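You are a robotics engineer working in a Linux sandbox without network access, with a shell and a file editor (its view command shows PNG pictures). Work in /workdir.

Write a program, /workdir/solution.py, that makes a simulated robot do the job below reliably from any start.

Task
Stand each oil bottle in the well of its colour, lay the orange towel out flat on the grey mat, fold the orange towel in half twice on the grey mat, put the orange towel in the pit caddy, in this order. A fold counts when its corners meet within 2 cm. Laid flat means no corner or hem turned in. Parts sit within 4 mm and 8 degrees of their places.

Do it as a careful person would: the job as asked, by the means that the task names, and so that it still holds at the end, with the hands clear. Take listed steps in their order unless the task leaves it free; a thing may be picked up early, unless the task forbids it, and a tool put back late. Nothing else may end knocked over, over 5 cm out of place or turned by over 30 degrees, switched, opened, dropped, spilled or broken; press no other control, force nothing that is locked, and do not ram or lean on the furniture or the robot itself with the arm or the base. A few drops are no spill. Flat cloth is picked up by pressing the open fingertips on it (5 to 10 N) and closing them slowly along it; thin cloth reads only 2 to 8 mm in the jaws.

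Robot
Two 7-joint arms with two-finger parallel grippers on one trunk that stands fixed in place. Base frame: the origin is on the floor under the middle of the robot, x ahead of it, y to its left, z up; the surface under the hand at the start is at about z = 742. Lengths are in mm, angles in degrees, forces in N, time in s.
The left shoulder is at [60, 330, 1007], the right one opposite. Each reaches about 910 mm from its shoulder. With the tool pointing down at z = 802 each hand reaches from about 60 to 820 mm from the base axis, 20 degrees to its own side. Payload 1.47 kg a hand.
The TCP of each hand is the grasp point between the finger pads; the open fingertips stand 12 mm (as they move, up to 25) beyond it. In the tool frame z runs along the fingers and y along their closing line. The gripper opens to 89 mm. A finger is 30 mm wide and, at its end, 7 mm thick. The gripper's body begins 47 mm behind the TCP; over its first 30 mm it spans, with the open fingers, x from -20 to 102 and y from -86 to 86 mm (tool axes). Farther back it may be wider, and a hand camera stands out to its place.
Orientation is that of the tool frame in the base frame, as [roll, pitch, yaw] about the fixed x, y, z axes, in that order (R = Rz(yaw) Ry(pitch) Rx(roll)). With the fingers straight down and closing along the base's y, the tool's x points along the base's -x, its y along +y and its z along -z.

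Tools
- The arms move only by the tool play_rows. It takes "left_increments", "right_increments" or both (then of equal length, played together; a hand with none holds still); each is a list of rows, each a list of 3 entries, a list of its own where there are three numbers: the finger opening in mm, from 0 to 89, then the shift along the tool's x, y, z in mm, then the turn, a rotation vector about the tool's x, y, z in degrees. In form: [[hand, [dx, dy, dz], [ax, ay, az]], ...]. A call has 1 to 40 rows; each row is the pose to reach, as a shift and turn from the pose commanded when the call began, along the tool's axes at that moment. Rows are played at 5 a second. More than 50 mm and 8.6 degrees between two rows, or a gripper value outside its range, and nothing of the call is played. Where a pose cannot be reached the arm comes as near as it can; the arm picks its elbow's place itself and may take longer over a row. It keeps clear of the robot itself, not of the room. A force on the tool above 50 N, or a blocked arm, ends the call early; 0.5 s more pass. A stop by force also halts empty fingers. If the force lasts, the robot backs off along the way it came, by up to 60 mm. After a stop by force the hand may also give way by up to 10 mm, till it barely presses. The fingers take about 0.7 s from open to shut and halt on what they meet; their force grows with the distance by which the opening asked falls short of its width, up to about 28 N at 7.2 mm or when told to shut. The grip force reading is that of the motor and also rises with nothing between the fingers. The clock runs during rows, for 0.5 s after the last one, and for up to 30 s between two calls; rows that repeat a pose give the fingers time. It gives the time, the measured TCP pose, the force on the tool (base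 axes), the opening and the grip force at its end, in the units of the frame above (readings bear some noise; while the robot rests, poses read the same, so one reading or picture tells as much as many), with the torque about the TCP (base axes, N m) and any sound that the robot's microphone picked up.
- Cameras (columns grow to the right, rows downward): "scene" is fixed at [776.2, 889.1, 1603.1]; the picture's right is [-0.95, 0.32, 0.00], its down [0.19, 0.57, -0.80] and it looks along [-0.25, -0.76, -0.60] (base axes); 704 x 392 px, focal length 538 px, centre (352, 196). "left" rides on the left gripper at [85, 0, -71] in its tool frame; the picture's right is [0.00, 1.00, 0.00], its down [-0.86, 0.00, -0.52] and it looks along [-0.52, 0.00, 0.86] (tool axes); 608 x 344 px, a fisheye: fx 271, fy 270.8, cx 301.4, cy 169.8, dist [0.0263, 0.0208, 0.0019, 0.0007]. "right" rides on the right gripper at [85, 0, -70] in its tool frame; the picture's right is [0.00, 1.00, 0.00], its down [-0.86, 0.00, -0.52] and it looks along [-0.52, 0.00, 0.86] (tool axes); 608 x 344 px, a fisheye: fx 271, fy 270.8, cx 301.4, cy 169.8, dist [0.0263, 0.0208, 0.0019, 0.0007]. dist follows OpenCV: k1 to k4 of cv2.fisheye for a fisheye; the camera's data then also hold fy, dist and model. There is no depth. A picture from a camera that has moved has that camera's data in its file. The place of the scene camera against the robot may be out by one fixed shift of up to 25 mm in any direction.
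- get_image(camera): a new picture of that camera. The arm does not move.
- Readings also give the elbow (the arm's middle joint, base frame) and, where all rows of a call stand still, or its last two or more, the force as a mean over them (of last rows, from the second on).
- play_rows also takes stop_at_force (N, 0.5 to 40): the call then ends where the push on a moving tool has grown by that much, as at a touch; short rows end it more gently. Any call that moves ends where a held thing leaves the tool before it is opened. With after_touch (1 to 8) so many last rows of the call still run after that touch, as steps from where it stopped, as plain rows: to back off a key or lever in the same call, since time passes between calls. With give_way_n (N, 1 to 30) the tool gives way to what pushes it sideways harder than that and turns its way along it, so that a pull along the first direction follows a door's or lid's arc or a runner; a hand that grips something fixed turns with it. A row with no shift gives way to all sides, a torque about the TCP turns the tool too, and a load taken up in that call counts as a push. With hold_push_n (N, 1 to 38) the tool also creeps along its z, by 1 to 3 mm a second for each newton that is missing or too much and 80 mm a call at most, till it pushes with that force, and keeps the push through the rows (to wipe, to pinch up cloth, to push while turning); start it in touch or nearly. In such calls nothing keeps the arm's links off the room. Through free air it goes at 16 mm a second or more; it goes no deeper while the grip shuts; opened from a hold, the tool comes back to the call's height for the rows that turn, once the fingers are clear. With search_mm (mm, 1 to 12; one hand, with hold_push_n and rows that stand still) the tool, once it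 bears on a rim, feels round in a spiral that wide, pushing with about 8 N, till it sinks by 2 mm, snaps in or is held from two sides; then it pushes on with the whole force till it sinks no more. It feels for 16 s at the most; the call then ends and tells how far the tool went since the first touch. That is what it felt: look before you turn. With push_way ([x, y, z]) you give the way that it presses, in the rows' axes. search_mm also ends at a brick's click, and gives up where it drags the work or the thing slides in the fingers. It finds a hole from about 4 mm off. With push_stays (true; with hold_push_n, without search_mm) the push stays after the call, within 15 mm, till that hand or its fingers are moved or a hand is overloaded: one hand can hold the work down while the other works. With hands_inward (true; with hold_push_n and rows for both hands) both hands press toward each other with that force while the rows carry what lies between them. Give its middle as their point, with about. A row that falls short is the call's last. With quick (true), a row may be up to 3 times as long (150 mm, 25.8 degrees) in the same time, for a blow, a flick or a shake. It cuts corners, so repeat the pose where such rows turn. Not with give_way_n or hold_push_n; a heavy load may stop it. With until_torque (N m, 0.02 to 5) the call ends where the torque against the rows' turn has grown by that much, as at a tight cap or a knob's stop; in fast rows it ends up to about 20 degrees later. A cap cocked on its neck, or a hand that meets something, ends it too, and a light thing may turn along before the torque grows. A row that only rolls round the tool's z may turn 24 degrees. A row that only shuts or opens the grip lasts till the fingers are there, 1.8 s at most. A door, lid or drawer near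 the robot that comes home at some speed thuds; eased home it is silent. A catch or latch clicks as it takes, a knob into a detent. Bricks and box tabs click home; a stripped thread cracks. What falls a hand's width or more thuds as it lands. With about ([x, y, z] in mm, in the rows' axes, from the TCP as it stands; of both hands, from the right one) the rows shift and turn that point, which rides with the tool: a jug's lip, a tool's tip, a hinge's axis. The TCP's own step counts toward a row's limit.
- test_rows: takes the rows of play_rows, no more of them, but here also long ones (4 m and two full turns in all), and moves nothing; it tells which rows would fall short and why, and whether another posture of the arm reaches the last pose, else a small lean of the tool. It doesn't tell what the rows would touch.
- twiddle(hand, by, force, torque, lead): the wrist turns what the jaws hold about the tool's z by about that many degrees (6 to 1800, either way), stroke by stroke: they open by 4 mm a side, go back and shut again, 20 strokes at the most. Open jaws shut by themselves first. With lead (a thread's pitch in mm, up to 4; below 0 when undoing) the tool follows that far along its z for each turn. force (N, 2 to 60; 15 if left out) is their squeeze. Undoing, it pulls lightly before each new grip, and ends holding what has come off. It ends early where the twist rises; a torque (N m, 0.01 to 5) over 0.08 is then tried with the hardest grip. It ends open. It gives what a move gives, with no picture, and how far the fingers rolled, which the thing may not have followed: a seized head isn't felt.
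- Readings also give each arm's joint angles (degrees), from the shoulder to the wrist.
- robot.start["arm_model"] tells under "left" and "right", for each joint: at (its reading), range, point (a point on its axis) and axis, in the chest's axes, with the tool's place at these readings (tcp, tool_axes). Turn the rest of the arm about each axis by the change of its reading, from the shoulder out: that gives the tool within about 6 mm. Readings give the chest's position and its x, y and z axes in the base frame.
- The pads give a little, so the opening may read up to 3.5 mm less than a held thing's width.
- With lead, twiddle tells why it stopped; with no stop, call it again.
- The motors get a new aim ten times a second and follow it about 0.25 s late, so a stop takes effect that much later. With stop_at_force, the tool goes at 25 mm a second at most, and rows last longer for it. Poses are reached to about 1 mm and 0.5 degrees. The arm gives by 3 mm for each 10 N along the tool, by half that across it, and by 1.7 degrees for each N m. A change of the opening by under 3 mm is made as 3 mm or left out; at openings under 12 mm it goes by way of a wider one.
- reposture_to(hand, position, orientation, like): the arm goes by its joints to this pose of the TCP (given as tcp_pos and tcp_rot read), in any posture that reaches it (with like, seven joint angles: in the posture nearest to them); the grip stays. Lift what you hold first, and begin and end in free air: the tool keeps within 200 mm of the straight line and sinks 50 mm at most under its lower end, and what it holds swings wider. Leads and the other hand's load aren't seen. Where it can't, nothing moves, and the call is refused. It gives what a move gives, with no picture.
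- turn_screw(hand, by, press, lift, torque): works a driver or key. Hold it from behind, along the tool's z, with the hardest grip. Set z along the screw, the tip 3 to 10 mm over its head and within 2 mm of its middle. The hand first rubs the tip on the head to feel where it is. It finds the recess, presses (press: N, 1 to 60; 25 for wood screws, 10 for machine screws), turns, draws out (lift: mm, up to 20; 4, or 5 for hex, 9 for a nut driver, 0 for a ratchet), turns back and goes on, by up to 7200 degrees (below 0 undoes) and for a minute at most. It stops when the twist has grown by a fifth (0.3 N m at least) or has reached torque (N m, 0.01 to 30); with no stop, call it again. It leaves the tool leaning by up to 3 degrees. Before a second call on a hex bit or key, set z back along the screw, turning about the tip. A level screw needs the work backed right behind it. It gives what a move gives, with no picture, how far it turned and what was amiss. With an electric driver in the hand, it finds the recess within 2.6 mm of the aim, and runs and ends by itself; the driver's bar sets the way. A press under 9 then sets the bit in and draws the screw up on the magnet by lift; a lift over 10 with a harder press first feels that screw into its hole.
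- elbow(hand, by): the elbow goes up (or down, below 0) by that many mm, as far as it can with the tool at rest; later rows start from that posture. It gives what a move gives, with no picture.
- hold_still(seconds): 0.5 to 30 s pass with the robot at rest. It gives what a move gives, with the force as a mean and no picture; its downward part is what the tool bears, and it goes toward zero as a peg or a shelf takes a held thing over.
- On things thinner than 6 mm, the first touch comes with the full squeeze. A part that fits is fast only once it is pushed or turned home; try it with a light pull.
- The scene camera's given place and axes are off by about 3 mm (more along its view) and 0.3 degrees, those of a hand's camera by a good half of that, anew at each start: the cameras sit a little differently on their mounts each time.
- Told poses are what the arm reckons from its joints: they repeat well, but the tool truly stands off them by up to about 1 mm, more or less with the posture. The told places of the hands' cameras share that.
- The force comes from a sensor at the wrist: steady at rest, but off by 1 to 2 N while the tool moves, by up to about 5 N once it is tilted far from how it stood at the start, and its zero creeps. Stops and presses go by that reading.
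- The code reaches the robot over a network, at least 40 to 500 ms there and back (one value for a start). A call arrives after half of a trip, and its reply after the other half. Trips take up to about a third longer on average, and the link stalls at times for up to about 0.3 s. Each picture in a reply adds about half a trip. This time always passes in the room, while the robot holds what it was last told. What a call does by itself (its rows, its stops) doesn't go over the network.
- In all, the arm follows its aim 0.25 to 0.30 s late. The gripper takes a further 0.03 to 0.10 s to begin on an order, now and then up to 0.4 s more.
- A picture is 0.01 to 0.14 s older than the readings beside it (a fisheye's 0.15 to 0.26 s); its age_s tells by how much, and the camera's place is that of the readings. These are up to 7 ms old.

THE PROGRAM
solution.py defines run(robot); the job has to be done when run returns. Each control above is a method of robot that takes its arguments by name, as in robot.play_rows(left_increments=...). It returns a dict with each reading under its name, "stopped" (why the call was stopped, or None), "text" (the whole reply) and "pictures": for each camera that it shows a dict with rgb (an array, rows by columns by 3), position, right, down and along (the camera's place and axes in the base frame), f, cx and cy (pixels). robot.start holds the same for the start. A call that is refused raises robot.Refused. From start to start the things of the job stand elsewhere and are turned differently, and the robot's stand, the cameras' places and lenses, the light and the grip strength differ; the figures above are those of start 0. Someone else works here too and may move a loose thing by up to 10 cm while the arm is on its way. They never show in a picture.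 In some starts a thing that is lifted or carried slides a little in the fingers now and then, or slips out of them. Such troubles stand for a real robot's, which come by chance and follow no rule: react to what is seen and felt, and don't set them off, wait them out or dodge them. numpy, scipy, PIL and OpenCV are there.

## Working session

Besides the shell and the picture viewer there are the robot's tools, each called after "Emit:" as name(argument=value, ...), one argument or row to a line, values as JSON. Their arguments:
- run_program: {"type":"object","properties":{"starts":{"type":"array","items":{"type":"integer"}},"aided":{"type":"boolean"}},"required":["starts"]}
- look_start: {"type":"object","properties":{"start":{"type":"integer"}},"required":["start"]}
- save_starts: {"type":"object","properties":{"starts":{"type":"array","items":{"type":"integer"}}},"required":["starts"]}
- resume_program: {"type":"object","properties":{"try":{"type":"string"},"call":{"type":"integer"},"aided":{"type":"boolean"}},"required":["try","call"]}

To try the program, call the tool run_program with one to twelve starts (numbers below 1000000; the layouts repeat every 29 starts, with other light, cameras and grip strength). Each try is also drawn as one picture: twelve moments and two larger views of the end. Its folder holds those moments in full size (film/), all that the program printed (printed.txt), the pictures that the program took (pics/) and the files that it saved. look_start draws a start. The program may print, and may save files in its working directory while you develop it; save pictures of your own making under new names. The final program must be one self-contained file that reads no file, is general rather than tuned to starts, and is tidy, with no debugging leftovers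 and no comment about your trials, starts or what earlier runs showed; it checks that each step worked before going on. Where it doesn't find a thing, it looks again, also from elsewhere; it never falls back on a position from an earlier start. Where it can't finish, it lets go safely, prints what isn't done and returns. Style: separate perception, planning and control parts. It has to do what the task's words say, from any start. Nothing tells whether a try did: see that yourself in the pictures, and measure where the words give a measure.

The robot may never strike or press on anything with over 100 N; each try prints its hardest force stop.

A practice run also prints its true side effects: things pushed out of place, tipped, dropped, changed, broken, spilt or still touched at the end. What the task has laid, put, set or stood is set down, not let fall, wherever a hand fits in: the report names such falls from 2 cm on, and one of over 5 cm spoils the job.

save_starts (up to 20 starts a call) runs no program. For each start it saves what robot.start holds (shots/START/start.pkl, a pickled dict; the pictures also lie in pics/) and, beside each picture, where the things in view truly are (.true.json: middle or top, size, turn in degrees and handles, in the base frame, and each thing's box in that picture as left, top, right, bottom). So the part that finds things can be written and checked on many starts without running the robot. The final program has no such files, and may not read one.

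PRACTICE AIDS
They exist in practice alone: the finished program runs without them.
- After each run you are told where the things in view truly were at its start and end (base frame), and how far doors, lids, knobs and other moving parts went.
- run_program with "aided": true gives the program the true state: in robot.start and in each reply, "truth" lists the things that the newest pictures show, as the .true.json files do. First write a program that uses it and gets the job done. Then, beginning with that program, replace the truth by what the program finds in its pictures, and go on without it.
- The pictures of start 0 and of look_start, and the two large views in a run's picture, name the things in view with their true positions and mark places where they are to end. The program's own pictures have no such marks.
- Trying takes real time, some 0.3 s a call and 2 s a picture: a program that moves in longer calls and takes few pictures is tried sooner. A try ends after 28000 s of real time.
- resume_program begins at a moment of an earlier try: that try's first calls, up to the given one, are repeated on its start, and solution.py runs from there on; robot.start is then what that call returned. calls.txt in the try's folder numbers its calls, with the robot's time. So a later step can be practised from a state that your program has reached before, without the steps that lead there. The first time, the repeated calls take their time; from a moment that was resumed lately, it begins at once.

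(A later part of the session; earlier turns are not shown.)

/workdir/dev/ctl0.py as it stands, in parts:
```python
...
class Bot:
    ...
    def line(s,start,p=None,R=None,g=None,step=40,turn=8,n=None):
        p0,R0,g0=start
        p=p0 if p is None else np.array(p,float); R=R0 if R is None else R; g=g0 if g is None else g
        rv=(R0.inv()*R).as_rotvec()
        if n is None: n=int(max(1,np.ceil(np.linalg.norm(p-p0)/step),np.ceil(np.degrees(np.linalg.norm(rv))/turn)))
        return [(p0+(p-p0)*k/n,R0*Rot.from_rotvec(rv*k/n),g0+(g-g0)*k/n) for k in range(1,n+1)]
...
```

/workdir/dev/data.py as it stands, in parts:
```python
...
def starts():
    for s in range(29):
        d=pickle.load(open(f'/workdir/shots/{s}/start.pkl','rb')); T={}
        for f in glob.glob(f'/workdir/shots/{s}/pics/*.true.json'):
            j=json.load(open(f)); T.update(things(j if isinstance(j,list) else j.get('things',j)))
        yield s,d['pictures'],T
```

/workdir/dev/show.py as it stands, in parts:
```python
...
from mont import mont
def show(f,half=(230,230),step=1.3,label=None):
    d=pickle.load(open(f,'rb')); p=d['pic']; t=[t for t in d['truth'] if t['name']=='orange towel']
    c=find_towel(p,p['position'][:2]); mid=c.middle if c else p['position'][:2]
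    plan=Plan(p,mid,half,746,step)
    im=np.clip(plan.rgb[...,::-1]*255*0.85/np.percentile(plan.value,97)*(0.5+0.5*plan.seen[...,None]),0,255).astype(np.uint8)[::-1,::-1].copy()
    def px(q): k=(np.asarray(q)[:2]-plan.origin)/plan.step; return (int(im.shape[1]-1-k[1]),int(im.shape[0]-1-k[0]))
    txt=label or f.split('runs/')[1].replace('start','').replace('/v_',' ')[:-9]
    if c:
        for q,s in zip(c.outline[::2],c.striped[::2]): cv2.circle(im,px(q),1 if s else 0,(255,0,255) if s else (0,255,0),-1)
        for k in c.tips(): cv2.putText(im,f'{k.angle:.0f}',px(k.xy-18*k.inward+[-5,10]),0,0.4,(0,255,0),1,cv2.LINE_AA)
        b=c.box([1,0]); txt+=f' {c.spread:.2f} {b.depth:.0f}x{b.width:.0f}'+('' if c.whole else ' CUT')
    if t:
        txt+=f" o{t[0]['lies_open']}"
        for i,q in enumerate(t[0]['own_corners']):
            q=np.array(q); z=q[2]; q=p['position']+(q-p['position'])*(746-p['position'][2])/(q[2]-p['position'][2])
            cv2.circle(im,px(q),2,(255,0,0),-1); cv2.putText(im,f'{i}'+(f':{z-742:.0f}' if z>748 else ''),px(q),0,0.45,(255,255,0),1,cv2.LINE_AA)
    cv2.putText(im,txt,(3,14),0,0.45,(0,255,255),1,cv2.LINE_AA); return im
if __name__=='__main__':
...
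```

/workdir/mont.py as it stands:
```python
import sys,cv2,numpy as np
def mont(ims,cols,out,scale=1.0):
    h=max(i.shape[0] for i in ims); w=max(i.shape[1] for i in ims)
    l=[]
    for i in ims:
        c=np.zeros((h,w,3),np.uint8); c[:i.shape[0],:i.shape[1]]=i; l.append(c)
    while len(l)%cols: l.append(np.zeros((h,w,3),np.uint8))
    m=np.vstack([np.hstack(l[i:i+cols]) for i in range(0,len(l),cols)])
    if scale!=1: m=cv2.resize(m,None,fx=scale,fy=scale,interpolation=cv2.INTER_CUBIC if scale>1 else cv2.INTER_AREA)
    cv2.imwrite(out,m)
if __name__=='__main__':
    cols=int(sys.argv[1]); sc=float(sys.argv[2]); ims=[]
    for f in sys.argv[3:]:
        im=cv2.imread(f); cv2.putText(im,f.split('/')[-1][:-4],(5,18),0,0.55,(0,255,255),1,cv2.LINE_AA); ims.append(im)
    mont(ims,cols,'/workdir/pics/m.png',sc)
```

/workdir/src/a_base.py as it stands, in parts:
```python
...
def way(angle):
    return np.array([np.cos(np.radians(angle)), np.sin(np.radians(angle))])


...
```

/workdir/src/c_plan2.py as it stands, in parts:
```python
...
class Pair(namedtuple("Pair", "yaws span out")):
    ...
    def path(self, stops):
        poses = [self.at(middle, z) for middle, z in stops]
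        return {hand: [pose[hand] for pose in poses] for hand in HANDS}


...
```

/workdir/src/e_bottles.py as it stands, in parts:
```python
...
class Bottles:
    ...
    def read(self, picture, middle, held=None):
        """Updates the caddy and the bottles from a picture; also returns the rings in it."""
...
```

Emit:
run_program(
  starts=[1,2,3,4,5,10,13,20],
  aided=true,
)

```text
start 1: the program ran to its end; ended at 124 s after 47 calls; force stops 0; side effects: none; picture: runs/031_start1/film.png
truly, at the start (base frame, mm): pit caddy middle [631.0, 4.0, 761.0], turned -166.0 degrees; green capped oil middle [564.0, 41.0, 793.0], turned -166.0 degrees; yellow capped oil middle [673.0, 68.0, 792.0], turned -166.0 degrees; red capped oil middle [603.0, -1.0, 793.0], turned -166.0 degrees; blue capped oil middle [618.0, 55.0, 792.0], turned -166.0 degrees; purple capped oil middle [658.0, 13.0, 793.0], turned -166.0 degrees; orange towel middle [323.0, 154.0, 762.0], its own corners [[334.0, 143.0, 743.0], [412.0, 199.0, 751.0], [356.0, 238.0, 776.0], [361.0, 19.0, 743.0]], 25% lying open; grey mat top [465.0, -255.0, 741.0], turned 90.0 degrees; pit caddy top [636.0, -16.0, 745.0], turned 14.0 degrees; red tape gun middle [624.0, 302.0, 769.0], turned 10.0 degrees; brown spares carton right bottom flap middle [499.0, 465.0, 744.0], turned to -0.0 degrees (shut 90.0, open 0.0); brown spares carton back bottom flap middle [495.0, 495.0, 751.0], turned to 0.0 degrees (shut 90.0, open 0.0); brown spares carton right wall middle [582.0, 465.0, 744.0], turned to 2.0 degrees (shut 90.0, open 0.0); brown spares carton back wall middle [582.0, 495.0, 751.0], turned to 178.0 degrees (shut 90.0, open 0.0)
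truly, at the end (base frame, mm): pit caddy middle [631.0, 4.0, 761.0], turned -166.0 degrees; green capped oil middle [564.0, 41.0, 793.0], turned -166.0 degrees; yellow capped oil middle [673.0, 68.0, 792.0], turned -166.0 degrees; red capped oil middle [603.0, -1.0, 793.0], turned -166.0 degrees; blue capped oil middle [618.0, 55.0, 792.0], turned -166.0 degrees; purple capped oil middle [658.0, 13.0, 793.0], turned -166.0 degrees; orange towel middle [436.0, -310.0, 745.0], its own corners [[251.0, -437.0, 744.0], [248.0, -195.0, 744.0], [622.0, -179.0, 744.0], [621.0, -436.0, 746.0]], 98% lying open; grey mat top [465.0, -255.0, 741.0], turned 90.0 degrees; pit caddy top [636.0, -16.0, 745.0], turned 14.0 degrees; brown spares carton back bottom flap middle [495.0, 495.0, 751.0], turned to 0.0 degrees (shut 90.0, open 0.0); brown spares carton right bottom flap middle [499.0, 465.0, 744.0], turned to -0.0 degrees (shut 90.0, open 0.0); brown spares carton back wall middle [582.0, 495.0, 751.0], turned to 178.0 degrees (shut 90.0, open 0.0); brown spares carton right wall middle [582.0, 465.0, 744.0], turned to 2.0 degrees (shut 90.0, open 0.0); brown spares carton front bottom flap middle [495.0, 635.0, 742.0], turned to 0.0 degrees (shut 90.0, open 0.0); brown spares carton left bottom flap middle [499.0, 665.0, 748.0], turned to 0.0 degrees (shut 90.0, open 0.0); red tape gun middle [624.0, 302.0, 769.0], turned 10.0 degrees
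truly, parts that move: brown spares carton right bottom flap turns from 90 (shut) to 0 (open) degrees: -0 at the start, -0 to -0 on the way, -0 at the end; brown spares carton back bottom flap turns from 90 (shut) to 0 (open) degrees: 0 at the start, 0 to 0 on the way, 0 at the end; brown spares carton right wall turns from 90 (shut) to 0 (open) degrees: 2 at the start, 2 to 2 on the way, 2 at the end; brown spares carton back wall turns from 90 (shut) to 0 (open) degrees: 178 at the start, 178 to 178 on the way, 178 at the end; brown spares carton front bottom flap turns from 90 (shut) to 0 (open) degrees: 0 at the start, 0 to 0 on the way, 0 at the end; brown spares carton left bottom flap turns from 90 (shut) to 0 (open) degrees: 0 at the start, 0 to 0 on the way, 0 at the end
[4] 0.25 x3 258; [5] 0.64 10H 197; [7] 1.00 FLAT

start 2: the program ran to its end; ended at 289 s after 98 calls; force stops 0; side effects: none; picture: runs/031_start2/film.png
truly, at the start (base frame, mm): pit caddy middle [576.0, 67.0, 761.0], turned 158.0 degrees; green capped oil middle [543.0, 136.0, 792.0], turned 158.0 degrees; yellow capped oil middle [647.0, 95.0, 793.0], turned 158.0 degrees; red capped oil middle [550.0, 79.0, 793.0], turned 158.0 degrees; blue capped oil middle [595.0, 116.0, 792.0], turned 158.0 degrees; purple capped oil middle [602.0, 59.0, 793.0], turned 158.0 degrees; orange towel middle [279.0, 206.0, 760.0], its own corners [[289.0, 156.0, 743.0], [356.0, 271.0, 748.0], [294.0, 303.0, 757.0], [359.0, 97.0, 743.0]], 28% lying open; grey mat top [465.0, -205.0, 741.0], turned 90.0 degrees; pit caddy top [568.0, 48.0, 745.0], turned -22.0 degrees; red tape gun middle [624.0, 352.0, 769.0], turned 10.0 degrees; brown spares carton right bottom flap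 middle [499.0, 515.0, 744.0], turned to -0.0 degrees (shut 90.0, open 0.0); brown spares carton right wall middle [582.0, 515.0, 744.0], turned to 2.0 degrees (shut 90.0, open 0.0); brown spares carton back bottom flap middle [495.0, 545.0, 751.0], turned to 0.0 degrees (shut 90.0, open 0.0); brown spares carton back wall middle [582.0, 545.0, 751.0], turned to 178.0 degrees (shut 90.0, open 0.0)
truly, at the end (base frame, mm): pit caddy middle [576.0, 67.0, 761.0], turned 158.0 degrees; green capped oil middle [543.0, 136.0, 792.0], turned 158.0 degrees; yellow capped oil middle [647.0, 95.0, 793.0], turned 158.0 degrees; red capped oil middle [550.0, 79.0, 793.0], turned 158.0 degrees; blue capped oil middle [595.0, 116.0, 792.0], turned 158.0 degrees; purple capped oil middle [602.0, 59.0, 793.0], turned 158.0 degrees; orange towel middle [526.0, -298.0, 764.0], its own corners [[578.0, -193.0, 770.0], [495.0, -134.0, 744.0], [437.0, -276.0, 758.0], [609.0, -294.0, 749.0]], 27% lying open; grey mat top [465.0, -205.0, 741.0], turned 90.0 degrees; pit caddy top [568.0, 48.0, 745.0], turned -22.0 degrees; brown spares carton right bottom flap middle [499.0, 515.0, 744.0], turned to -0.0 degrees (shut 90.0, open 0.0); brown spares carton back bottom flap middle [495.0, 545.0, 751.0], turned to 0.0 degrees (shut 90.0, open 0.0); brown spares carton right wall middle [582.0, 515.0, 744.0], turned to 2.0 degrees (shut 90.0, open 0.0); brown spares carton back wall middle [582.0, 545.0, 751.0], turned to 178.0 degrees (shut 90.0, open 0.0); brown spares carton front bottom flap middle [495.0, 685.0, 742.0], turned to 0.0 degrees (shut 90.0, open 0.0); red tape gun middle [624.0, 352.0, 769.0], turned 10.0 degrees; brown spares carton left bottom flap middle [499.0, 715.0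, 748.0], turned to 0.0 degrees (shut 90.0, open 0.0)
truly, parts that move: brown spares carton right bottom flap turns from 90 (shut) to 0 (open) degrees: -0 at the start, -0 to -0 on the way, -0 at the end; brown spares carton right wall turns from 90 (shut) to 0 (open) degrees: 2 at the start, 2 to 2 on the way, 2 at the end; brown spares carton back bottom flap turns from 90 (shut) to 0 (open) degrees: 0 at the start, 0 to 0 on the way, 0 at the end; brown spares carton back wall turns from 90 (shut) to 0 (open) degrees: 178 at the start, 178 to 178 on the way, 178 at the end; brown spares carton front bottom flap turns from 90 (shut) to 0 (open) degrees: 0 at the start, 0 to 0 on the way, 0 at the end; brown spares carton right top flap turns from 90 (shut) to 0 (open) degrees: -0 at the start, -0 to -0 on the way, -0 at the end; brown spares carton back top flap turns from 90 (shut) to 0 (open) degrees: 0 at the start, 0 to 0 on the way, 0 at the end; brown spares carton left bottom flap turns from 90 (shut) to 0 (open) degrees: 0 at the start, 0 to 0 on the way, 0 at the end
[4] 0.27 13 397; [5] 0.41 x3 263; [6] 0.33 12 201; [7] 0.33 0x 150; [8] 0.31 13 253; 0.27 False

start 3: the program ran to its end; ended at 118 s after 47 calls; force stops 0; side effects: none; picture: runs/031_start3/film.png
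truly, at the start (base frame, mm): pit caddy middle [639.0, 53.0, 760.0], turned -87.0 degrees; green capped oil middle [590.0, -5.0, 791.0], turned -87.0 degrees; yellow capped oil middle [584.0, 106.0, 791.0], turned -87.0 degrees; red capped oil middle [639.0, 25.0, 791.0], turned -87.0 degrees; blue capped oil middle [587.0, 51.0, 791.0], turned -87.0 degrees; purple capped oil middle [636.0, 81.0, 791.0], turned -87.0 degrees; orange towel middle [344.0, 18.0, 761.0], its own corners [[342.0, -12.0, 743.0], [445.0, 57.0, 749.0], [400.0, 90.0, 757.0], [358.0, -112.0, 766.0]], 28% lying open; grey mat top [515.0, -305.0, 741.0], turned 90.0 degrees; pit caddy top [659.0, 54.0, 744.0], turned 93.0 degrees; red tape gun middle [674.0, 252.0, 769.0], turned 10.0 degrees; brown spares carton right bottom flap middle [549.0, 415.0, 744.0], turned to -0.0 degrees (shut 90.0, open 0.0); brown spares carton back bottom flap middle [545.0, 445.0, 751.0], turned to 0.0 degrees (shut 90.0, open 0.0); brown spares carton right wall middle [632.0, 415.0, 744.0], turned to 2.0 degrees (shut 90.0, open 0.0); brown spares carton back wall middle [632.0, 445.0, 751.0], turned to 178.0 degrees (shut 90.0, open 0.0); brown spares carton back top flap middle [718.0, 445.0, 751.0], turned to 0.0 degrees (shut 90.0, open 0.0); brown spares carton front bottom flap middle [545.0, 585.0, 742.0], turned to 0.0 degrees (shut 90.0, open 0.0)
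truly, at the end (base frame, mm): pit caddy middle [639.0, 53.0, 760.0], turned -87.0 degrees; green capped oil middle [590.0, -5.0, 791.0], turned -87.0 degrees; yellow capped oil middle [584.0, 106.0, 791.0], turned -87.0 degrees; red capped oil middle [639.0, 25.0, 791.0], turned -87.0 degrees; blue capped oil middle [587.0, 51.0, 791.0], turned -87.0 degrees; purple capped oil middle [636.0, 81.0, 791.0], turned -87.0 degrees; orange towel middle [495.0, -230.0, 745.0], its own corners [[306.0, -354.0, 744.0], [306.0, -111.0, 745.0], [676.0, -105.0, 756.0], [681.0, -360.0, 745.0]], 100% lying open; grey mat top [515.0, -305.0, 741.0], turned 90.0 degrees; pit caddy top [659.0, 54.0, 744.0], turned 93.0 degrees; brown spares carton back bottom flap middle [545.0, 445.0, 751.0], turned to 0.0 degrees (shut 90.0, open 0.0); brown spares carton right bottom flap middle [549.0, 415.0, 744.0], turned to -0.0 degrees (shut 90.0, open 0.0); brown spares carton front bottom flap middle [545.0, 585.0, 742.0], turned to 0.0 degrees (shut 90.0, open 0.0); brown spares carton left bottom flap middle [549.0, 615.0, 748.0], turned to 0.0 degrees (shut 90.0, open 0.0); brown spares carton back wall middle [632.0, 445.0, 751.0], turned to 178.0 degrees (shut 90.0, open 0.0); brown spares carton right wall middle [632.0, 415.0, 744.0], turned to 2.0 degrees (shut 90.0, open 0.0)
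truly, parts that move: brown spares carton right bottom flap turns from 90 (shut) to 0 (open) degrees: -0 at the start, -0 to -0 on the way, -0 at the end; brown spares carton back bottom flap turns from 90 (shut) to 0 (open) degrees: 0 at the start, 0 to 0 on the way, 0 at the end; brown spares carton right wall turns from 90 (shut) to 0 (open) degrees: 2 at the start, 2 to 2 on the way, 2 at the end; brown spares carton back wall turns from 90 (shut) to 0 (open) degrees: 178 at the start, 178 to 178 on the way, 178 at the end; brown spares carton back top flap turns from 90 (shut) to 0 (open) degrees: 0 at the start, 0 to 0 on the way, 0 at the end; brown spares carton front bottom flap turns from 90 (shut) to 0 (open) degrees: 0 at the start, 0 to 0 on the way, 0 at the end; brown spares carton left bottom flap turns from 90 (shut) to 0 (open) degrees: 0 at the start, 0 to 0 on the way, 0 at the end
[4] 0.26 x3 251; [5] 0.62 10H 198; [7] 0.99 FLAT

start 4: the program ran to its end; ended at 187 s after 66 calls; force stops 0; side effects: none; picture: runs/031_start4/film.png
truly, at the start (base frame, mm): pit caddy middle [574.0, 115.0, 761.0], turned 172.0 degrees; green capped oil middle [526.0, 174.0, 792.0], turned 172.0 degrees; yellow capped oil middle [637.0, 159.0, 792.0], turned 172.0 degrees; red capped oil middle [547.0, 121.0, 793.0], turned 172.0 degrees; blue capped oil middle [582.0, 166.0, 792.0], turned 172.0 degrees; purple capped oil middle [602.0, 113.0, 793.0], turned 172.0 degrees; orange towel middle [284.0, 255.0, 756.0], its own corners [[301.0, 251.0, 743.0], [369.0, 316.0, 743.0], [320.0, 332.0, 784.0], [330.0, 103.0, 764.0]], 29% lying open; grey mat top [515.0, -155.0, 741.0], turned 90.0 degrees; pit caddy top [572.0, 95.0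, 745.0], turned -8.0 degrees
truly, at the end (base frame, mm): pit caddy middle [574.0, 115.0, 761.0], turned 172.0 degrees; green capped oil middle [526.0, 174.0, 792.0], turned 172.0 degrees; yellow capped oil middle [637.0, 159.0, 792.0], turned 172.0 degrees; red capped oil middle [547.0, 121.0, 793.0], turned 172.0 degrees; blue capped oil middle [582.0, 166.0, 792.0], turned 172.0 degrees; purple capped oil middle [602.0, 113.0, 793.0], turned 172.0 degrees; orange towel middle [496.0, -197.0, 745.0], its own corners [[305.0, -316.0, 744.0], [312.0, -75.0, 747.0], [683.0, -68.0, 744.0], [679.0, -326.0, 744.0]], 98% lying open; grey mat top [515.0, -155.0, 741.0], turned 90.0 degrees; pit caddy top [572.0, 95.0, 745.0], turned -8.0 degrees; brown spares carton right bottom flap middle [550.0, 565.0, 744.0], turned to -0.0 degrees (shut 90.0, open 0.0); brown spares carton back bottom flap middle [546.0, 595.0, 751.0], turned to 0.0 degrees (shut 90.0, open 0.0)
truly, parts that move: brown spares carton right bottom flap turns from 90 (shut) to 0 (open) degrees: -0 at the start, -0 to -0 on the way, -0 at the end; brown spares carton back bottom flap turns from 90 (shut) to 0 (open) degrees: 0 at the start, 0 to 0 on the way, 0 at the end; brown spares carton right wall turns from 90 (shut) to 0 (open) degrees: 2 at the start, 2 to 2 on the way, 2 at the end; brown spares carton back wall turns from 90 (shut) to 0 (open) degrees: 178 at the start, 178 to 178 on the way, 178 at the end; brown spares carton right top flap turns from 90 (shut) to 0 (open) degrees: -0 at the start, -0 to -0 on the way, -0 at the end
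[4] 0.26 13 374; [5] 0.47 23 214; [7] 0.81 10H 197; [9] 1.00 FLAT

start 5: the program ran to its end; ended at 294 s after 99 calls; force stops 1, the hardest at 50 N; side effects: none; picture: runs/031_start5/film.png
truly, at the start (base frame, mm): pit caddy middle [588.0, 162.0, 760.0], turned -90.0 degrees; green capped oil middle [536.0, 106.0, 791.0], turned -90.0 degrees; yellow capped oil middle [536.0, 218.0, 791.0], turned -90.0 degrees; red capped oil middle [586.0, 134.0, 791.0], turned -90.0 degrees; blue capped oil middle [536.0, 162.0, 791.0], turned -90.0 degrees; purple capped oil middle [586.0, 190.0, 791.0], turned -90.0 degrees; orange towel middle [308.0, 214.0, 759.0], its own corners [[323.0, 192.0, 743.0], [397.0, 281.0, 749.0], [200.0, 278.0, 743.0], [359.0, 115.0, 746.0]], 30% lying open; grey mat top [465.0, -205.0, 741.0], turned 90.0 degrees; pit caddy top [608.0, 162.0, 744.0], turned 90.0 degrees; red tape gun middle [624.0, 352.0, 769.0], turned 10.0 degrees; brown spares carton right bottom flap middle [499.0, 515.0, 744.0], turned to -0.0 degrees (shut 90.0, open 0.0); brown spares carton right wall middle [582.0, 515.0, 744.0], turned to 2.0 degrees (shut 90.0, open 0.0); brown spares carton back bottom flap middle [495.0, 545.0, 751.0], turned to 0.0 degrees (shut 90.0, open 0.0); brown spares carton back wall middle [582.0, 545.0, 751.0], turned to 178.0 degrees (shut 90.0, open 0.0); brown spares carton back top flap middle [668.0, 545.0, 751.0], turned to 0.0 degrees (shut 90.0, open 0.0)
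truly, at the end (base frame, mm): pit caddy middle [588.0, 162.0, 760.0], turned -90.0 degrees; green capped oil middle [536.0, 106.0, 791.0], turned -90.0 degrees; yellow capped oil middle [536.0, 218.0, 791.0], turned -90.0 degrees; red capped oil middle [586.0, 134.0, 791.0], turned -90.0 degrees; blue capped oil middle [536.0, 162.0, 791.0], turned -90.0 degrees; purple capped oil middle [586.0, 190.0, 791.0], turned -90.0 degrees; orange towel middle [466.0, -181.0, 752.0], its own corners [[564.0, -203.0, 774.0], [470.0, -271.0, 744.0], [349.0, -15.0, 749.0], [545.0, -28.0, 744.0]], 56% lying open; grey mat top [465.0, -205.0, 741.0], turned 90.0 degrees; pit caddy top [608.0, 162.0, 744.0], turned 90.0 degrees; brown spares carton right bottom flap middle [499.0, 515.0, 744.0], turned to -0.0 degrees (shut 90.0, open 0.0); brown spares carton back bottom flap middle [495.0, 545.0, 751.0], turned to 0.0 degrees (shut 90.0, open 0.0); brown spares carton right wall middle [582.0, 515.0, 744.0], turned to 2.0 degrees (shut 90.0, open 0.0); brown spares carton back wall middle [582.0, 545.0, 751.0], turned to 178.0 degrees (shut 90.0, open 0.0); brown spares carton front bottom flap middle [495.0, 685.0, 742.0], turned to 0.0 degrees (shut 90.0, open 0.0); red tape gun middle [624.0, 352.0, 769.0], turned 10.0 degrees; brown spares carton left bottom flap middle [499.0, 715.0, 748.0], turned to 0.0 degrees (shut 90.0, open 0.0)
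truly, parts that move: brown spares carton right bottom flap turns from 90 (shut) to 0 (open) degrees: -0 at the start, -0 to -0 on the way, -0 at the end; brown spares carton right wall turns from 90 (shut) to 0 (open) degrees: 2 at the start, 2 to 2 on the way, 2 at the end; brown spares carton back bottom flap turns from 90 (shut) to 0 (open) degrees: 0 at the start, 0 to 0 on the way, 0 at the end; brown spares carton back wall turns from 90 (shut) to 0 (open) degrees: 178 at the start, 178 to 178 on the way, 178 at the end; brown spares carton back top flap turns from 90 (shut) to 0 (open) degrees: 0 at the start, 0 to 0 on the way, 0 at the end; brown spares carton front bottom flap turns from 90 (shut) to 0 (open) degrees: 0 at the start, 0 to 0 on the way, 0 at the end; brown spares carton left bottom flap turns from 90 (shut) to 0 (open) degrees: 0 at the start, 0 to 0 on the way, 0 at the end; brown spares carton right top flap turns from 90 (shut) to 0 (open) degrees: -0 at the start, -0 to -0 on the way, -0 at the end
[4] 0.29 13 347; [5] 0.59 23H 194; [7] 0.98 13 434; [8] 0.51 10 199; [9] 0.43 3x 248; 0.55 False

start 10: the program ran to its end; ended at 262 s after 81 calls; force stops 0; side effects: none; picture: runs/031_start10/film.png
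truly, at the start (base frame, mm): pit caddy middle [575.0, 100.0, 761.0], turned 179.0 degrees; green capped oil middle [520.0, 154.0, 792.0], turned 179.0 degrees; yellow capped oil middle [632.0, 151.0, 792.0], turned 179.0 degrees; red capped oil middle [547.0, 103.0, 792.0], turned 179.0 degrees; blue capped oil middle [576.0, 152.0, 792.0], turned 179.0 degrees; purple capped oil middle [603.0, 102.0, 792.0], turned 179.0 degrees; orange towel middle [346.0, 224.0, 760.0], its own corners [[354.0, 209.0, 743.0], [449.0, 251.0, 744.0], [270.0, 304.0, 748.0], [353.0, 107.0, 782.0]], 27% lying open; grey mat top [515.0, -205.0, 741.0], turned 90.0 degrees; pit caddy top [574.0, 80.0, 745.0], turned -1.0 degrees; red tape gun middle [674.0, 352.0, 769.0], turned 10.0 degrees
truly, at the end (base frame, mm): pit caddy middle [575.0, 100.0, 761.0], turned 179.0 degrees; green capped oil middle [520.0, 154.0, 792.0], turned 179.0 degrees; yellow capped oil middle [632.0, 151.0, 792.0], turned 179.0 degrees; red capped oil middle [547.0, 103.0, 792.0], turned 179.0 degrees; blue capped oil middle [576.0, 152.0, 792.0], turned 179.0 degrees; purple capped oil middle [603.0, 102.0, 792.0], turned 179.0 degrees; orange towel middle [506.0, -208.0, 752.0], its own corners [[502.0, -419.0, 767.0], [370.0, -212.0, 745.0], [652.0, -151.0, 748.0], [510.0, -146.0, 744.0]], 44% lying open; grey mat top [515.0, -205.0, 741.0], turned 90.0 degrees; pit caddy top [574.0, 80.0, 745.0], turned -1.0 degrees; brown spares carton back bottom flap middle [545.0, 545.0, 751.0], turned to 0.0 degrees (shut 90.0, open 0.0); brown spares carton right bottom flap middle [549.0, 515.0, 744.0], turned to -0.0 degrees (shut 90.0, open 0.0); brown spares carton right wall middle [632.0, 515.0,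 744.0], turned to 2.0 degrees (shut 90.0, open 0.0); brown spares carton back wall middle [632.0, 545.0, 751.0], turned to 178.0 degrees (shut 90.0, open 0.0)
truly, parts that move: brown spares carton back bottom flap turns from 90 (shut) to 0 (open) degrees: 0 at the start, 0 to 0 on the way, 0 at the end; brown spares carton right bottom flap turns from 90 (shut) to 0 (open) degrees: -0 at the start, -0 to -0 on the way, -0 at the end; brown spares carton right wall turns from 90 (shut) to 0 (open) degrees: 2 at the start, 2 to 2 on the way, 2 at the end; brown spares carton back wall turns from 90 (shut) to 0 (open) degrees: 178 at the start, 178 to 178 on the way, 178 at the end
[4] 0.26 23 204; [5] 0.33 x0 325; [6] 0.43 10 missed; [7] 0.42 x0 missed; [8] 0.43 10 missed; 0.43 False

start 13: the program crashed; ended at 108 s after 38 calls; force stops 0; side effects: pit towel is still touched; picture: runs/031_start13/film.png
truly, at the start (base frame, mm): pit caddy middle [679.0, 99.0, 761.0], turned -176.0 degrees; green capped oil middle [620.0, 148.0, 792.0], turned -176.0 degrees; yellow capped oil middle [731.0, 155.0, 792.0], turned -176.0 degrees; red capped oil middle [651.0, 100.0, 793.0], turned -176.0 degrees; blue capped oil middle [676.0, 151.0, 792.0], turned -176.0 degrees; purple capped oil middle [707.0, 104.0, 792.0], turned -176.0 degrees; orange towel middle [420.0, 191.0, 763.0], its own corners [[433.0, 185.0, 743.0], [510.0, 250.0, 752.0], [355.0, 242.0, 788.0], [482.0, 80.0, 743.0]], 27% lying open; grey mat top [615.0, -205.0, 741.0], turned 90.0 degrees; pit caddy top [681.0, 79.0, 745.0], turned 4.0 degrees; brown spares carton right bottom flap middle [649.0, 515.0, 744.0], turned to -0.0 degrees (shut 90.0, open 0.0); brown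 spares carton back bottom flap middle [645.0, 545.0, 751.0], turned to 0.0 degrees (shut 90.0, open 0.0); red tape gun middle [774.0, 352.0, 769.0], turned 10.0 degrees; brown spares carton right wall middle [732.0, 515.0, 744.0], turned to 2.0 degrees (shut 90.0, open 0.0); brown spares carton back wall middle [732.0, 545.0, 751.0], turned to 178.0 degrees (shut 90.0, open 0.0)
truly, at the end (base frame, mm): pit caddy middle [679.0, 99.0, 761.0], turned -176.0 degrees; green capped oil middle [620.0, 148.0, 792.0], turned -176.0 degrees; yellow capped oil middle [731.0, 155.0, 792.0], turned -176.0 degrees; red capped oil middle [651.0, 100.0, 793.0], turned -176.0 degrees; blue capped oil middle [676.0, 151.0, 792.0], turned -176.0 degrees; purple capped oil middle [707.0, 104.0, 792.0], turned -176.0 degrees; orange towel middle [482.0, -209.0, 1081.0], its own corners [[486.0, -119.0, 1143.0], [516.0, -265.0, 1073.0], [498.0, -275.0, 1106.0], [483.0, -302.0, 1011.0]], 15% lying open; grey mat top [615.0, -205.0, 741.0], turned 90.0 degrees; pit caddy top [681.0, 79.0, 745.0], turned 4.0 degrees
truly, parts that move: brown spares carton right bottom flap turns from 90 (shut) to 0 (open) degrees: -0 at the start, -0 to -0 on the way, -0 at the end; brown spares carton back bottom flap turns from 90 (shut) to 0 (open) degrees: 0 at the start, 0 to 0 on the way, 0 at the end; brown spares carton right wall turns from 90 (shut) to 0 (open) degrees: 2 at the start, 2 to 2 on the way, 2 at the end; brown spares carton back wall turns from 90 (shut) to 0 (open) degrees: 178 at the start, 178 to 178 on the way, 178 at the end
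[4] 0.26 23 188; [5] 0.25 0x 128; Traceback (most recent call last):
  File "<frozen runpy>", line 203, in _run_module_as_main
  File "<frozen runpy>", line 88, in _run_code
  File "solution.py", line 1240, in run
    def run(robot): _run(_Robot(robot))
                    ~~~~^^^^^^^^^^^^^^^
  File "solution.py", line 1199, in run
    T=Towel(A,B.caddy); T.find_mat(); T.spread()
                                      ~~~~~~~~^^
  File "solution.py", line 1190, in spread
    last, xy = self.trail(pair)
               ~~~~~~~~~~^^^^^^
  File "solution.py", line 1144, in trail
    laying, stops = plan_trail(self.caddy, self.mat, pair)
    ^^^^^^^^^^^^^
TypeError: cannot unpack non-iterable NoneType object

start 20: the program ran to its end; ended at 275 s after 102 calls; force stops 0; side effects: none; picture: runs/031_start20/film.png
truly, at the start (base frame, mm): pit caddy middle [588.0, 262.0, 760.0], turned -90.0 degrees; green capped oil middle [536.0, 206.0, 791.0], turned -90.0 degrees; yellow capped oil middle [536.0, 318.0, 791.0], turned -90.0 degrees; red capped oil middle [586.0, 234.0, 791.0], turned -90.0 degrees; blue capped oil middle [536.0, 262.0, 791.0], turned -90.0 degrees; purple capped oil middle [586.0, 290.0, 791.0], turned -90.0 degrees; orange towel middle [258.0, 333.0, 761.0], its own corners [[263.0, 304.0, 743.0], [362.0, 354.0, 746.0], [317.0, 398.0, 755.0], [260.0, 205.0, 771.0]], 29% lying open; grey mat top [465.0, -105.0, 741.0], turned 90.0 degrees; pit caddy top [608.0, 262.0, 744.0], turned 90.0 degrees; brown spares carton right bottom flap middle [500.0, 615.0, 744.0], turned to -0.0 degrees (shut 90.0, open 0.0); brown spares carton back bottom flap middle [496.0, 645.0, 751.0], turned to 0.0 degrees (shut 90.0, open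 0.0); red tape gun middle [624.0, 452.0, 769.0], turned 10.0 degrees; brown spares carton right wall middle [582.0, 615.0, 744.0], turned to 2.0 degrees (shut 90.0, open 0.0); brown spares carton back wall middle [582.0, 645.0, 751.0], turned to 178.0 degrees (shut 90.0, open 0.0)
truly, at the end (base frame, mm): pit caddy middle [588.0, 262.0, 760.0], turned -90.0 degrees; green capped oil middle [536.0, 206.0, 791.0], turned -90.0 degrees; yellow capped oil middle [536.0, 318.0, 791.0], turned -90.0 degrees; red capped oil middle [586.0, 234.0, 791.0], turned -90.0 degrees; blue capped oil middle [536.0, 262.0, 791.0], turned -90.0 degrees; purple capped oil middle [586.0, 290.0, 791.0], turned -90.0 degrees; orange towel middle [386.0, -83.0, 749.0], its own corners [[292.0, 41.0, 744.0], [530.0, 97.0, 758.0], [238.0, -123.0, 746.0], [382.0, -315.0, 766.0]], 57% lying open; grey mat top [465.0, -105.0, 741.0], turned 90.0 degrees; pit caddy top [608.0, 262.0, 744.0], turned 90.0 degrees; brown spares carton right bottom flap middle [500.0, 615.0, 744.0], turned to -0.0 degrees (shut 90.0, open 0.0); brown spares carton back bottom flap middle [496.0, 645.0, 751.0], turned to 0.0 degrees (shut 90.0, open 0.0); red tape gun middle [624.0, 452.0, 769.0], turned 10.0 degrees; brown spares carton right wall middle [582.0, 615.0, 744.0], turned to 2.0 degrees (shut 90.0, open 0.0); brown spares carton back wall middle [582.0, 645.0, 751.0], turned to 178.0 degrees (shut 90.0, open 0.0)
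truly, parts that move: brown spares carton right bottom flap turns from 90 (shut) to 0 (open) degrees: -0 at the start, -0 to -0 on the way, -0 at the end; brown spares carton back bottom flap turns from 90 (shut) to 0 (open) degrees: 0 at the start, 0 to 0 on the way, 0 at the end; brown spares carton right wall turns from 90 (shut) to 0 (open) degrees: 2 at the start, 2 to 2 on the way, 2 at the end; brown spares carton back wall turns from 90 (shut) to 0 (open) degrees: 178 at the start, 178 to 178 on the way, 178 at the end; brown spares carton right top flap turns from 90 (shut) to 0 (open) degrees: -0 at the start, -0 to -0 on the way, -0 at the end; brown spares carton back top flap turns from 90 (shut) to 0 (open) degrees: 0 at the start, 0 to 0 on the way, 0 at the end
[5] 0.27 13 364; [6] 0.42 1x 175; [8] 0.40 23 211; [9] 0.58 10H 192; [11] 1.01 13 434; 0.57 False
```

```bash
cd /workdir && cat > dev/seq.py <<'EOF'
import sys,glob,re,os; sys.path.insert(0,'/workdir/dev')
from show import *
# seq.py RUN starts... : states at which decisions were taken
rows=[]
for s in sys.argv[2:]:
    r=f'/workdir/runs/{sys.argv[1]}_start{s}'; log=open(r+'/log.txt').read(); ims=[]
    ns=[int(n) for n in re.findall(r'\[(\d+)\] \d',open(r+'/printed.txt').read())]; last=sorted(glob.glob(r+'/v_*'))[-1]; ln=int(last.split('/v_')[1].split('_')[0])
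    if ln not in ns: ns.append(ln)
    for n in ns:
        m=re.search(rf'^pic {n} .*?(?=^pic |\Z)',log,re.S|re.M).group(0); pin=re.search(r'PINCH (.*)',m)
        ims.append(show(glob.glob(r+f'/v_{n:02d}_*')[0],step=1.6,pinch=eval(pin.group(1)) if pin else None))
    rows.append(ims)
n=min(max(map(len,rows)),7); out=[]
for ims in rows: out+=ims+[np.zeros_like(ims[0])]*(-len(ims)%n)
mont(out,n,'/workdir/pics/m.png',1)
EOF
python3 - <<'EOF'
s=open('/workdir/dev/show.py').read()
s=s.replace("label=None):","label=None,pinch=None):").replace("    cv2.putText(im,txt","""    for h,(q,yaw,lean) in (pinch or {}).items():
        q=np.array(q[:2]); cv2.line(im,px(q-25*way(yaw+90)),px(q+25*way(yaw+90)),(0,0,0) if h=='left' else (255,0,0),2)
    cv2.putText(im,txt""")
open('/workdir/dev/show.py','w').write(s)
EOF
python3 dev/seq.py 031 1 2 4 5 10 13 20
```

```text
(no output)
```

View /workdir/pics/m.png

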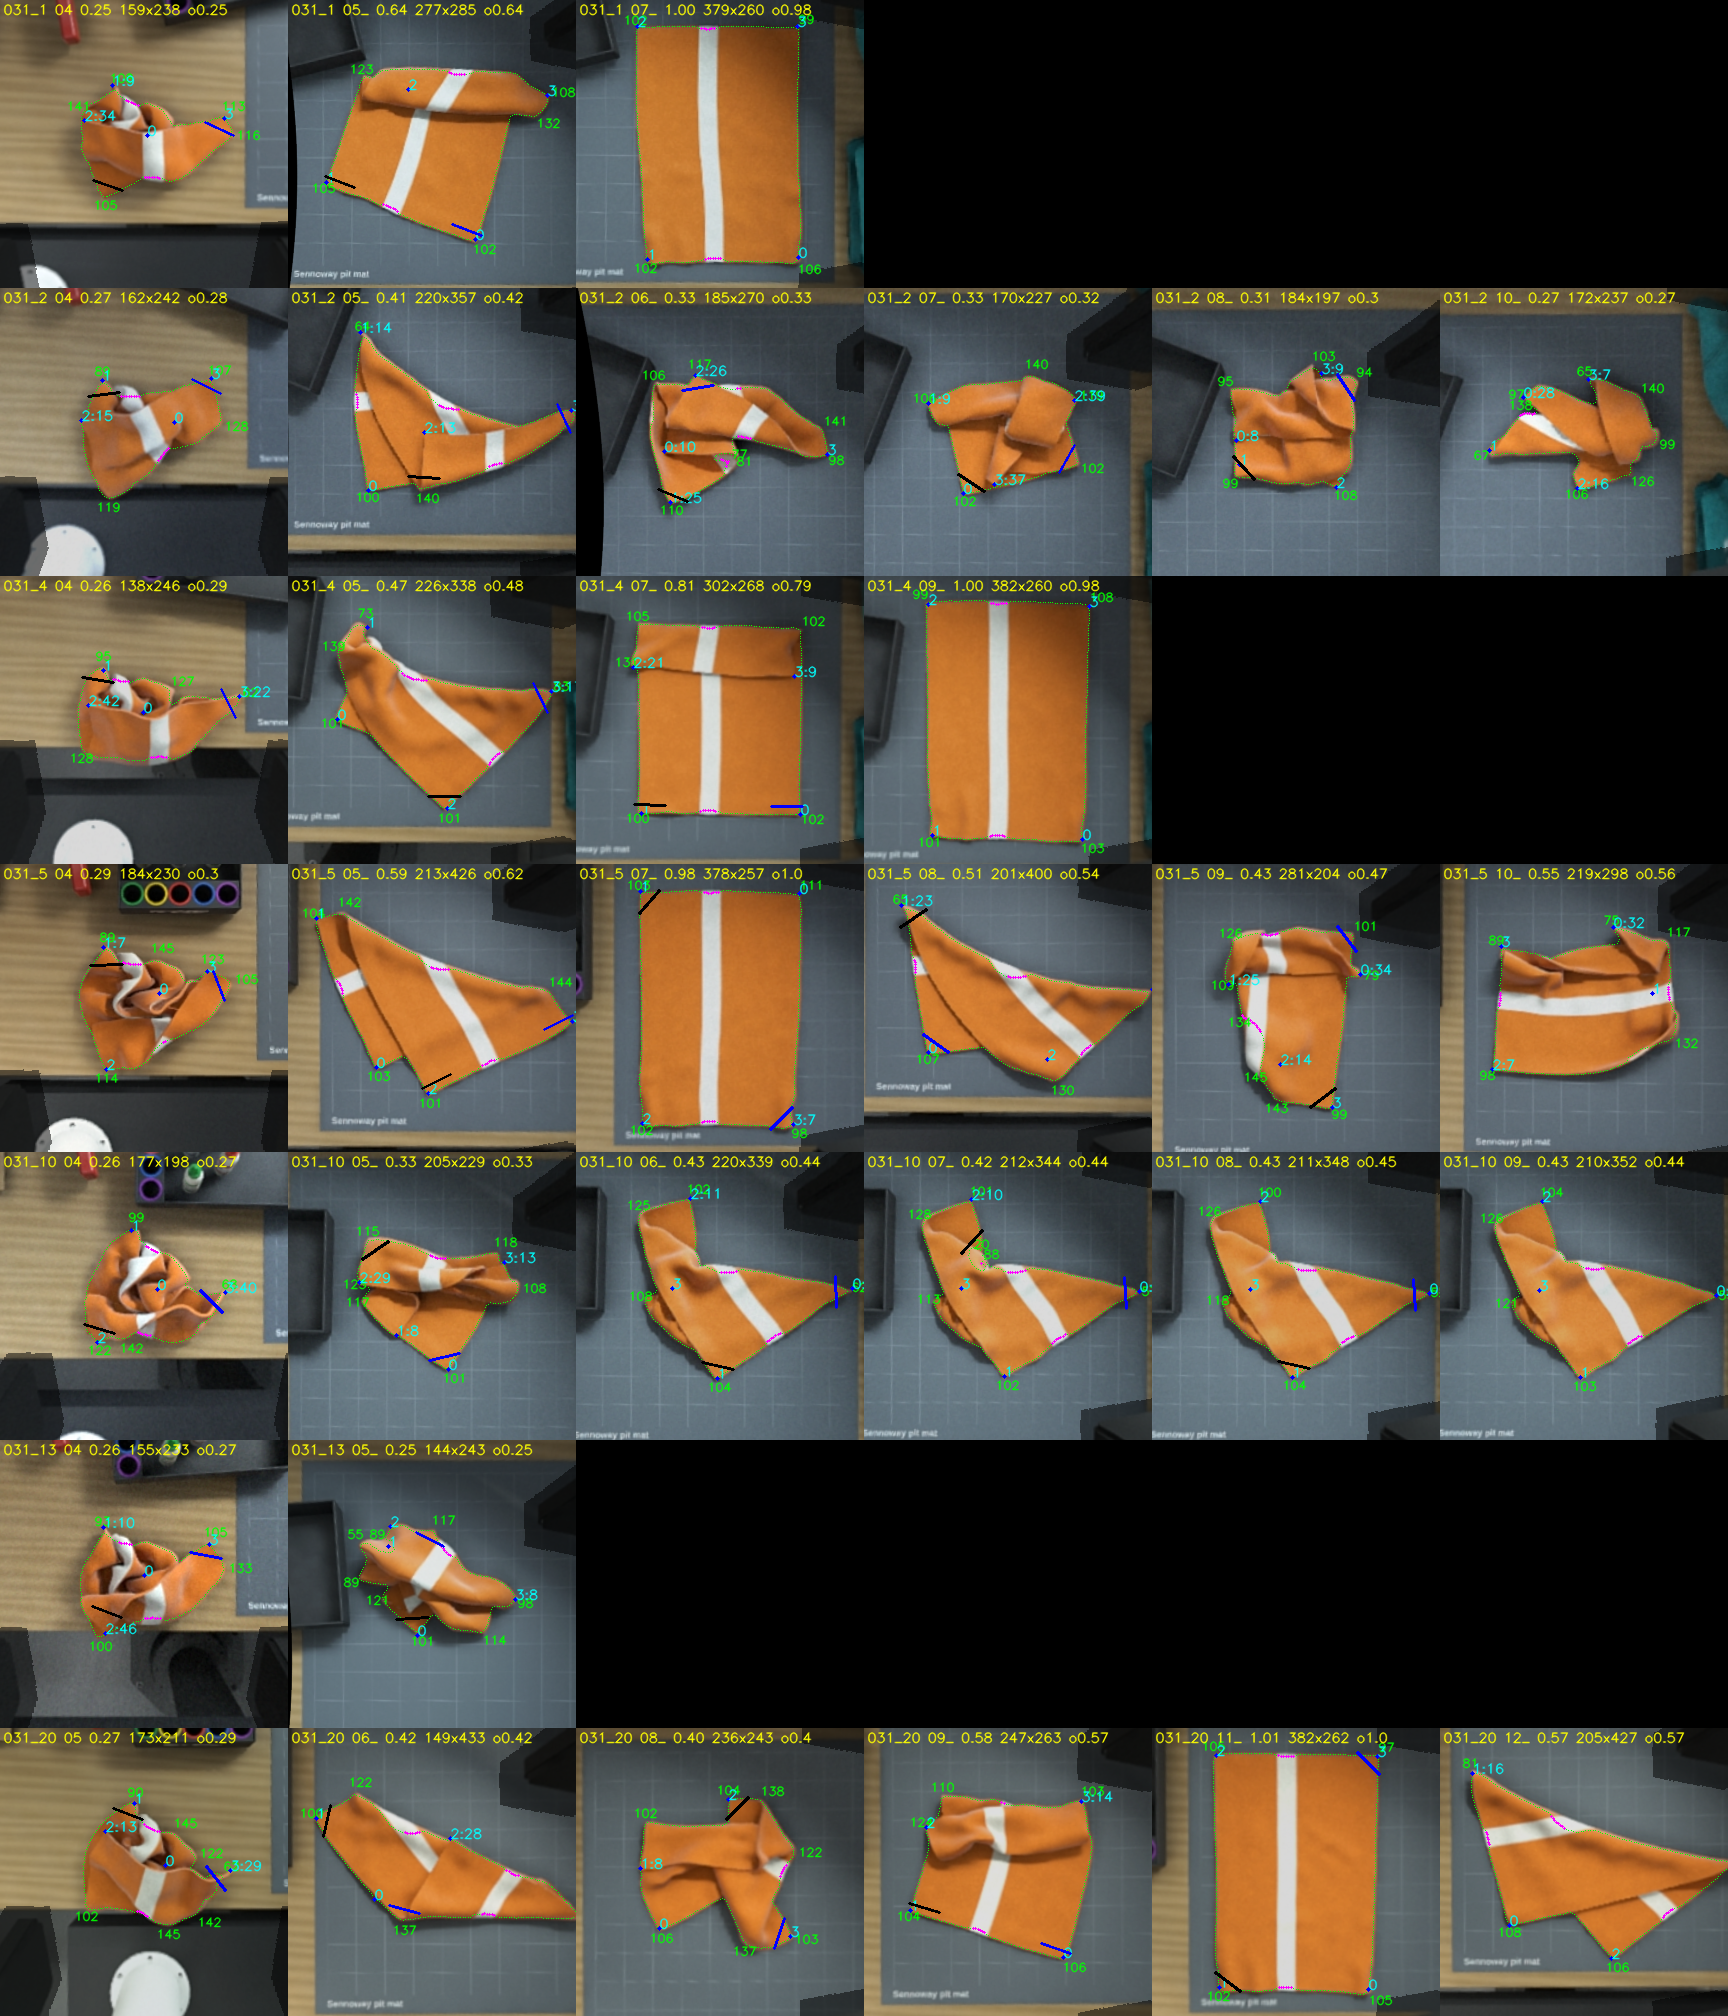

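```bash
cd /workdir; grep -n -B4 -A2 "50 N\|above\|blocked" runs/031_start5/log.txt | cut -c1-330 | head -20; echo; sed -n '/^pic 6 /,/^pic 7 /p' runs/031_start10/log.txt | cut -c1-260; grep -c '!!' runs/031*/log.txt; grep -h 'short' runs/031*/log.txt | cut -c1-500 | head -5
```

```text
11-pic 4 left [[323, 192, 743], [397, 281, 749], [200, 278, 743], [359, 115, 746]] 0.3
12-tips [([342.0, 81.0], 104), ([358.0, 114.3], 123), ([375.8, 199.9], 143), ([394.0, 277.7], 88), ([201.6, 278.0], 112)] 1.1
13-PINCH {'left': ([368.3, 277.3, 765.8], 1, [18.0, 0.3]), 'right': ([335.6, 97.8, 767.0], 111, [0.0, 0.0])}
14-   . 25.0 play r17 [334.6, 98.2, 967.7] F[0.0, 0.1, -0.1] w55.9/0.1 q[18, 10, 42, 108, -7, 65, -48]   
15:   . 26.3 play l5 [326.4, 225.7, 1067.3] F[2.5, 0.2, 0.3] w62.3/1.0 q[-9, -61, 22, 148, 20, 72, 2]  stopped in row 4 (right hand): the force on the tool passed its limit at 50 N (the readings are from after the stop) (hand on the other arm); the commanded pose is now the measured one 
16-   . 28.3 play l6 [369.4, 277.9, 827.8] F[0.0, -0.2, -0.3] w55.9/0.2 q[-11, -27, 33, 173, 30, 15, -6] r6 [335.1, 99.1, 828.5] F[0.0, -0.1, -0.1] w55.9/0.1 q[22, 22, 38, 118, -18, 45, -41]   
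17-   . 32.7 play l15 [369.0, 277.5, 774.6] F[0.3, -0.4, 2.1] w56.2/0.1 q[-8, -4, 2, 166, -78, -2, 74] {'stop_at_force': 2.5} stopped in row 13 (left hand): the force on the tool changed by as much as was asked; the commanded pose now lies on the row's line, as far along as the tool got 

pic 6 right [[514, -426, 755], [373, -215, 747], [657, -172, 753], [517, -143, 744]] 0.44
tips [([511.7, -422.5], 60), ([657.2, -167.5], 102), ([635.0, -92.3], 124), ([497.9, -99.6], 108), ([374.4, -212.0], 105)] -0.5
PINCH {'left': ([392.1, -215.8, 767.0], -12, [0.0, -0.0]), 'right': ([511.0, -404.5, 767.0], 272, [0.0, 0.0])}
   . 136.3 play r26 [512.0, -404.3, 966.5] F[0.5, -0.5, -0.1] w56.0/0.1 q[-31, -2, 21, 119, 1, 63, 78]   
   . 141.0 play l15 [391.2, -215.1, 966.5] F[-0.1, 0.2, -0.2] w55.5/0.2 q[37, 40, 36, 67, -22, 80, 58]   
   . 143.5 play l4 [391.4, -216.9, 826.4] F[-0.1, 0.2, -0.2] w55.5/0.2 q[35, 46, 34, 80, -28, 61, 62] r4 [510.5, -405.3, 828.3] F[0.5, -0.7, 0.3] w56.0/0.0 q[-34, 11, 25, 130, -7, 40, 83]   
   . 147.3 play l15 [392.3, -216.1, 768.0] F[-0.5, 0.1, 1.6] w55.5/0.2 q[36, 51, 31, 82, -30, 55, 63] {'stop_at_force': 2.5} stopped in row 15 (left hand): the force on the tool changed by as much as was asked; the commanded pose now lies on the row's line, as
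   . 151.2 play r15 [510.9, -403.8, 763.5] F[0.5, -0.5, 0.9] w56.0/0.3 q[-31, 20, 21, 131, -14, 31, 88] {'stop_at_force': 2.5} stopped in row 15 (right hand): the force on the tool changed by as much as was asked; the commanded pose now lies on the row's line,
   . 152.7 play l3 [392.7, -216.8, 766.8] F[-1.2, 1.6, 6.0] w56.0/1.3 q[37, 52, 31, 81, -30, 55, 63] r3 [511.3, -403.8, 763.3] F[-1.1, 1.0, 8.0] w56.8/2.2 q[-31, 20, 21, 131, -14, 31, 88] {'hold_push_n': 7.0}  
   . 154.7 play l6 [394.3, -217.7, 769.7] F[-0.5, 0.5, 2.4] w37.2/1.0 q[37, 51, 30, 81, -30, 55, 64] r6 [511.4, -404.5, 765.7] F[-0.6, -0.9, 2.3] w36.9/0.2 q[-31, 20, 21, 131, -13, 31, 88] {'hold_push_n': 7.0} stopped in row 2 (right hand): the held thing left
   . 157.0 play l3 [394.1, -217.7, 768.5] F[-0.4, 0.1, 0.2] w55.5/0.1 q[37, 51, 30, 81, -30, 55, 64] r3 [512.0, -404.8, 766.0] F[0.3, -0.1, 0.3] w56.4/0.1 q[-31, 20, 21, 131, -13, 31, 88]   
   . 159.1 play l6 [394.6, -217.0, 918.1] F[0.1, -0.4, -0.2] w55.5/0.1 q[37, 41, 33, 73, -23, 72, 59] r6 [511.4, -404.1, 915.6] F[0.5, -0.9, 0.4] w56.4/0.0 q[-33, 1, 23, 124, -1, 54, 79]   
   . 163.2 play l16 [329.8, 440.8, 1058.4] F[-0.2, -0.2, -0.1] w86.8/0.1 q[-9, -38, -9, 134, -6, 83, -6]   
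   . 169.7 play r28 [505.2, -243.2, 1125.9] F[1.0, -0.3, 0.5] w88.8/0.0 q[-18, -6, 17, 100, 23, 86, -93]   
pic 7 right [[508, -419, 765], [373, -213, 745], [654, -160, 752], [513, -144, 744]] 0.44
runs/031_start1/log.txt:0
runs/031_start10/log.txt:1
runs/031_start13/log.txt:4
runs/031_start2/log.txt:0
runs/031_start20/log.txt:0
runs/031_start3/log.txt:0
runs/031_start4/log.txt:0
runs/031_start5/log.txt:0
   . 29.1 play r20 [358.4, 70.8, 987.1] F[0.0, -0.6, 0.1] w58.0/0.1 q[17, 5, 39, 110, -6, 65, -57]    right hand out of reach, approached as far as the arm can: row 18 (row 18: the arm would meet the other arm; short by 18.0 mm and 6.0 degrees)
```

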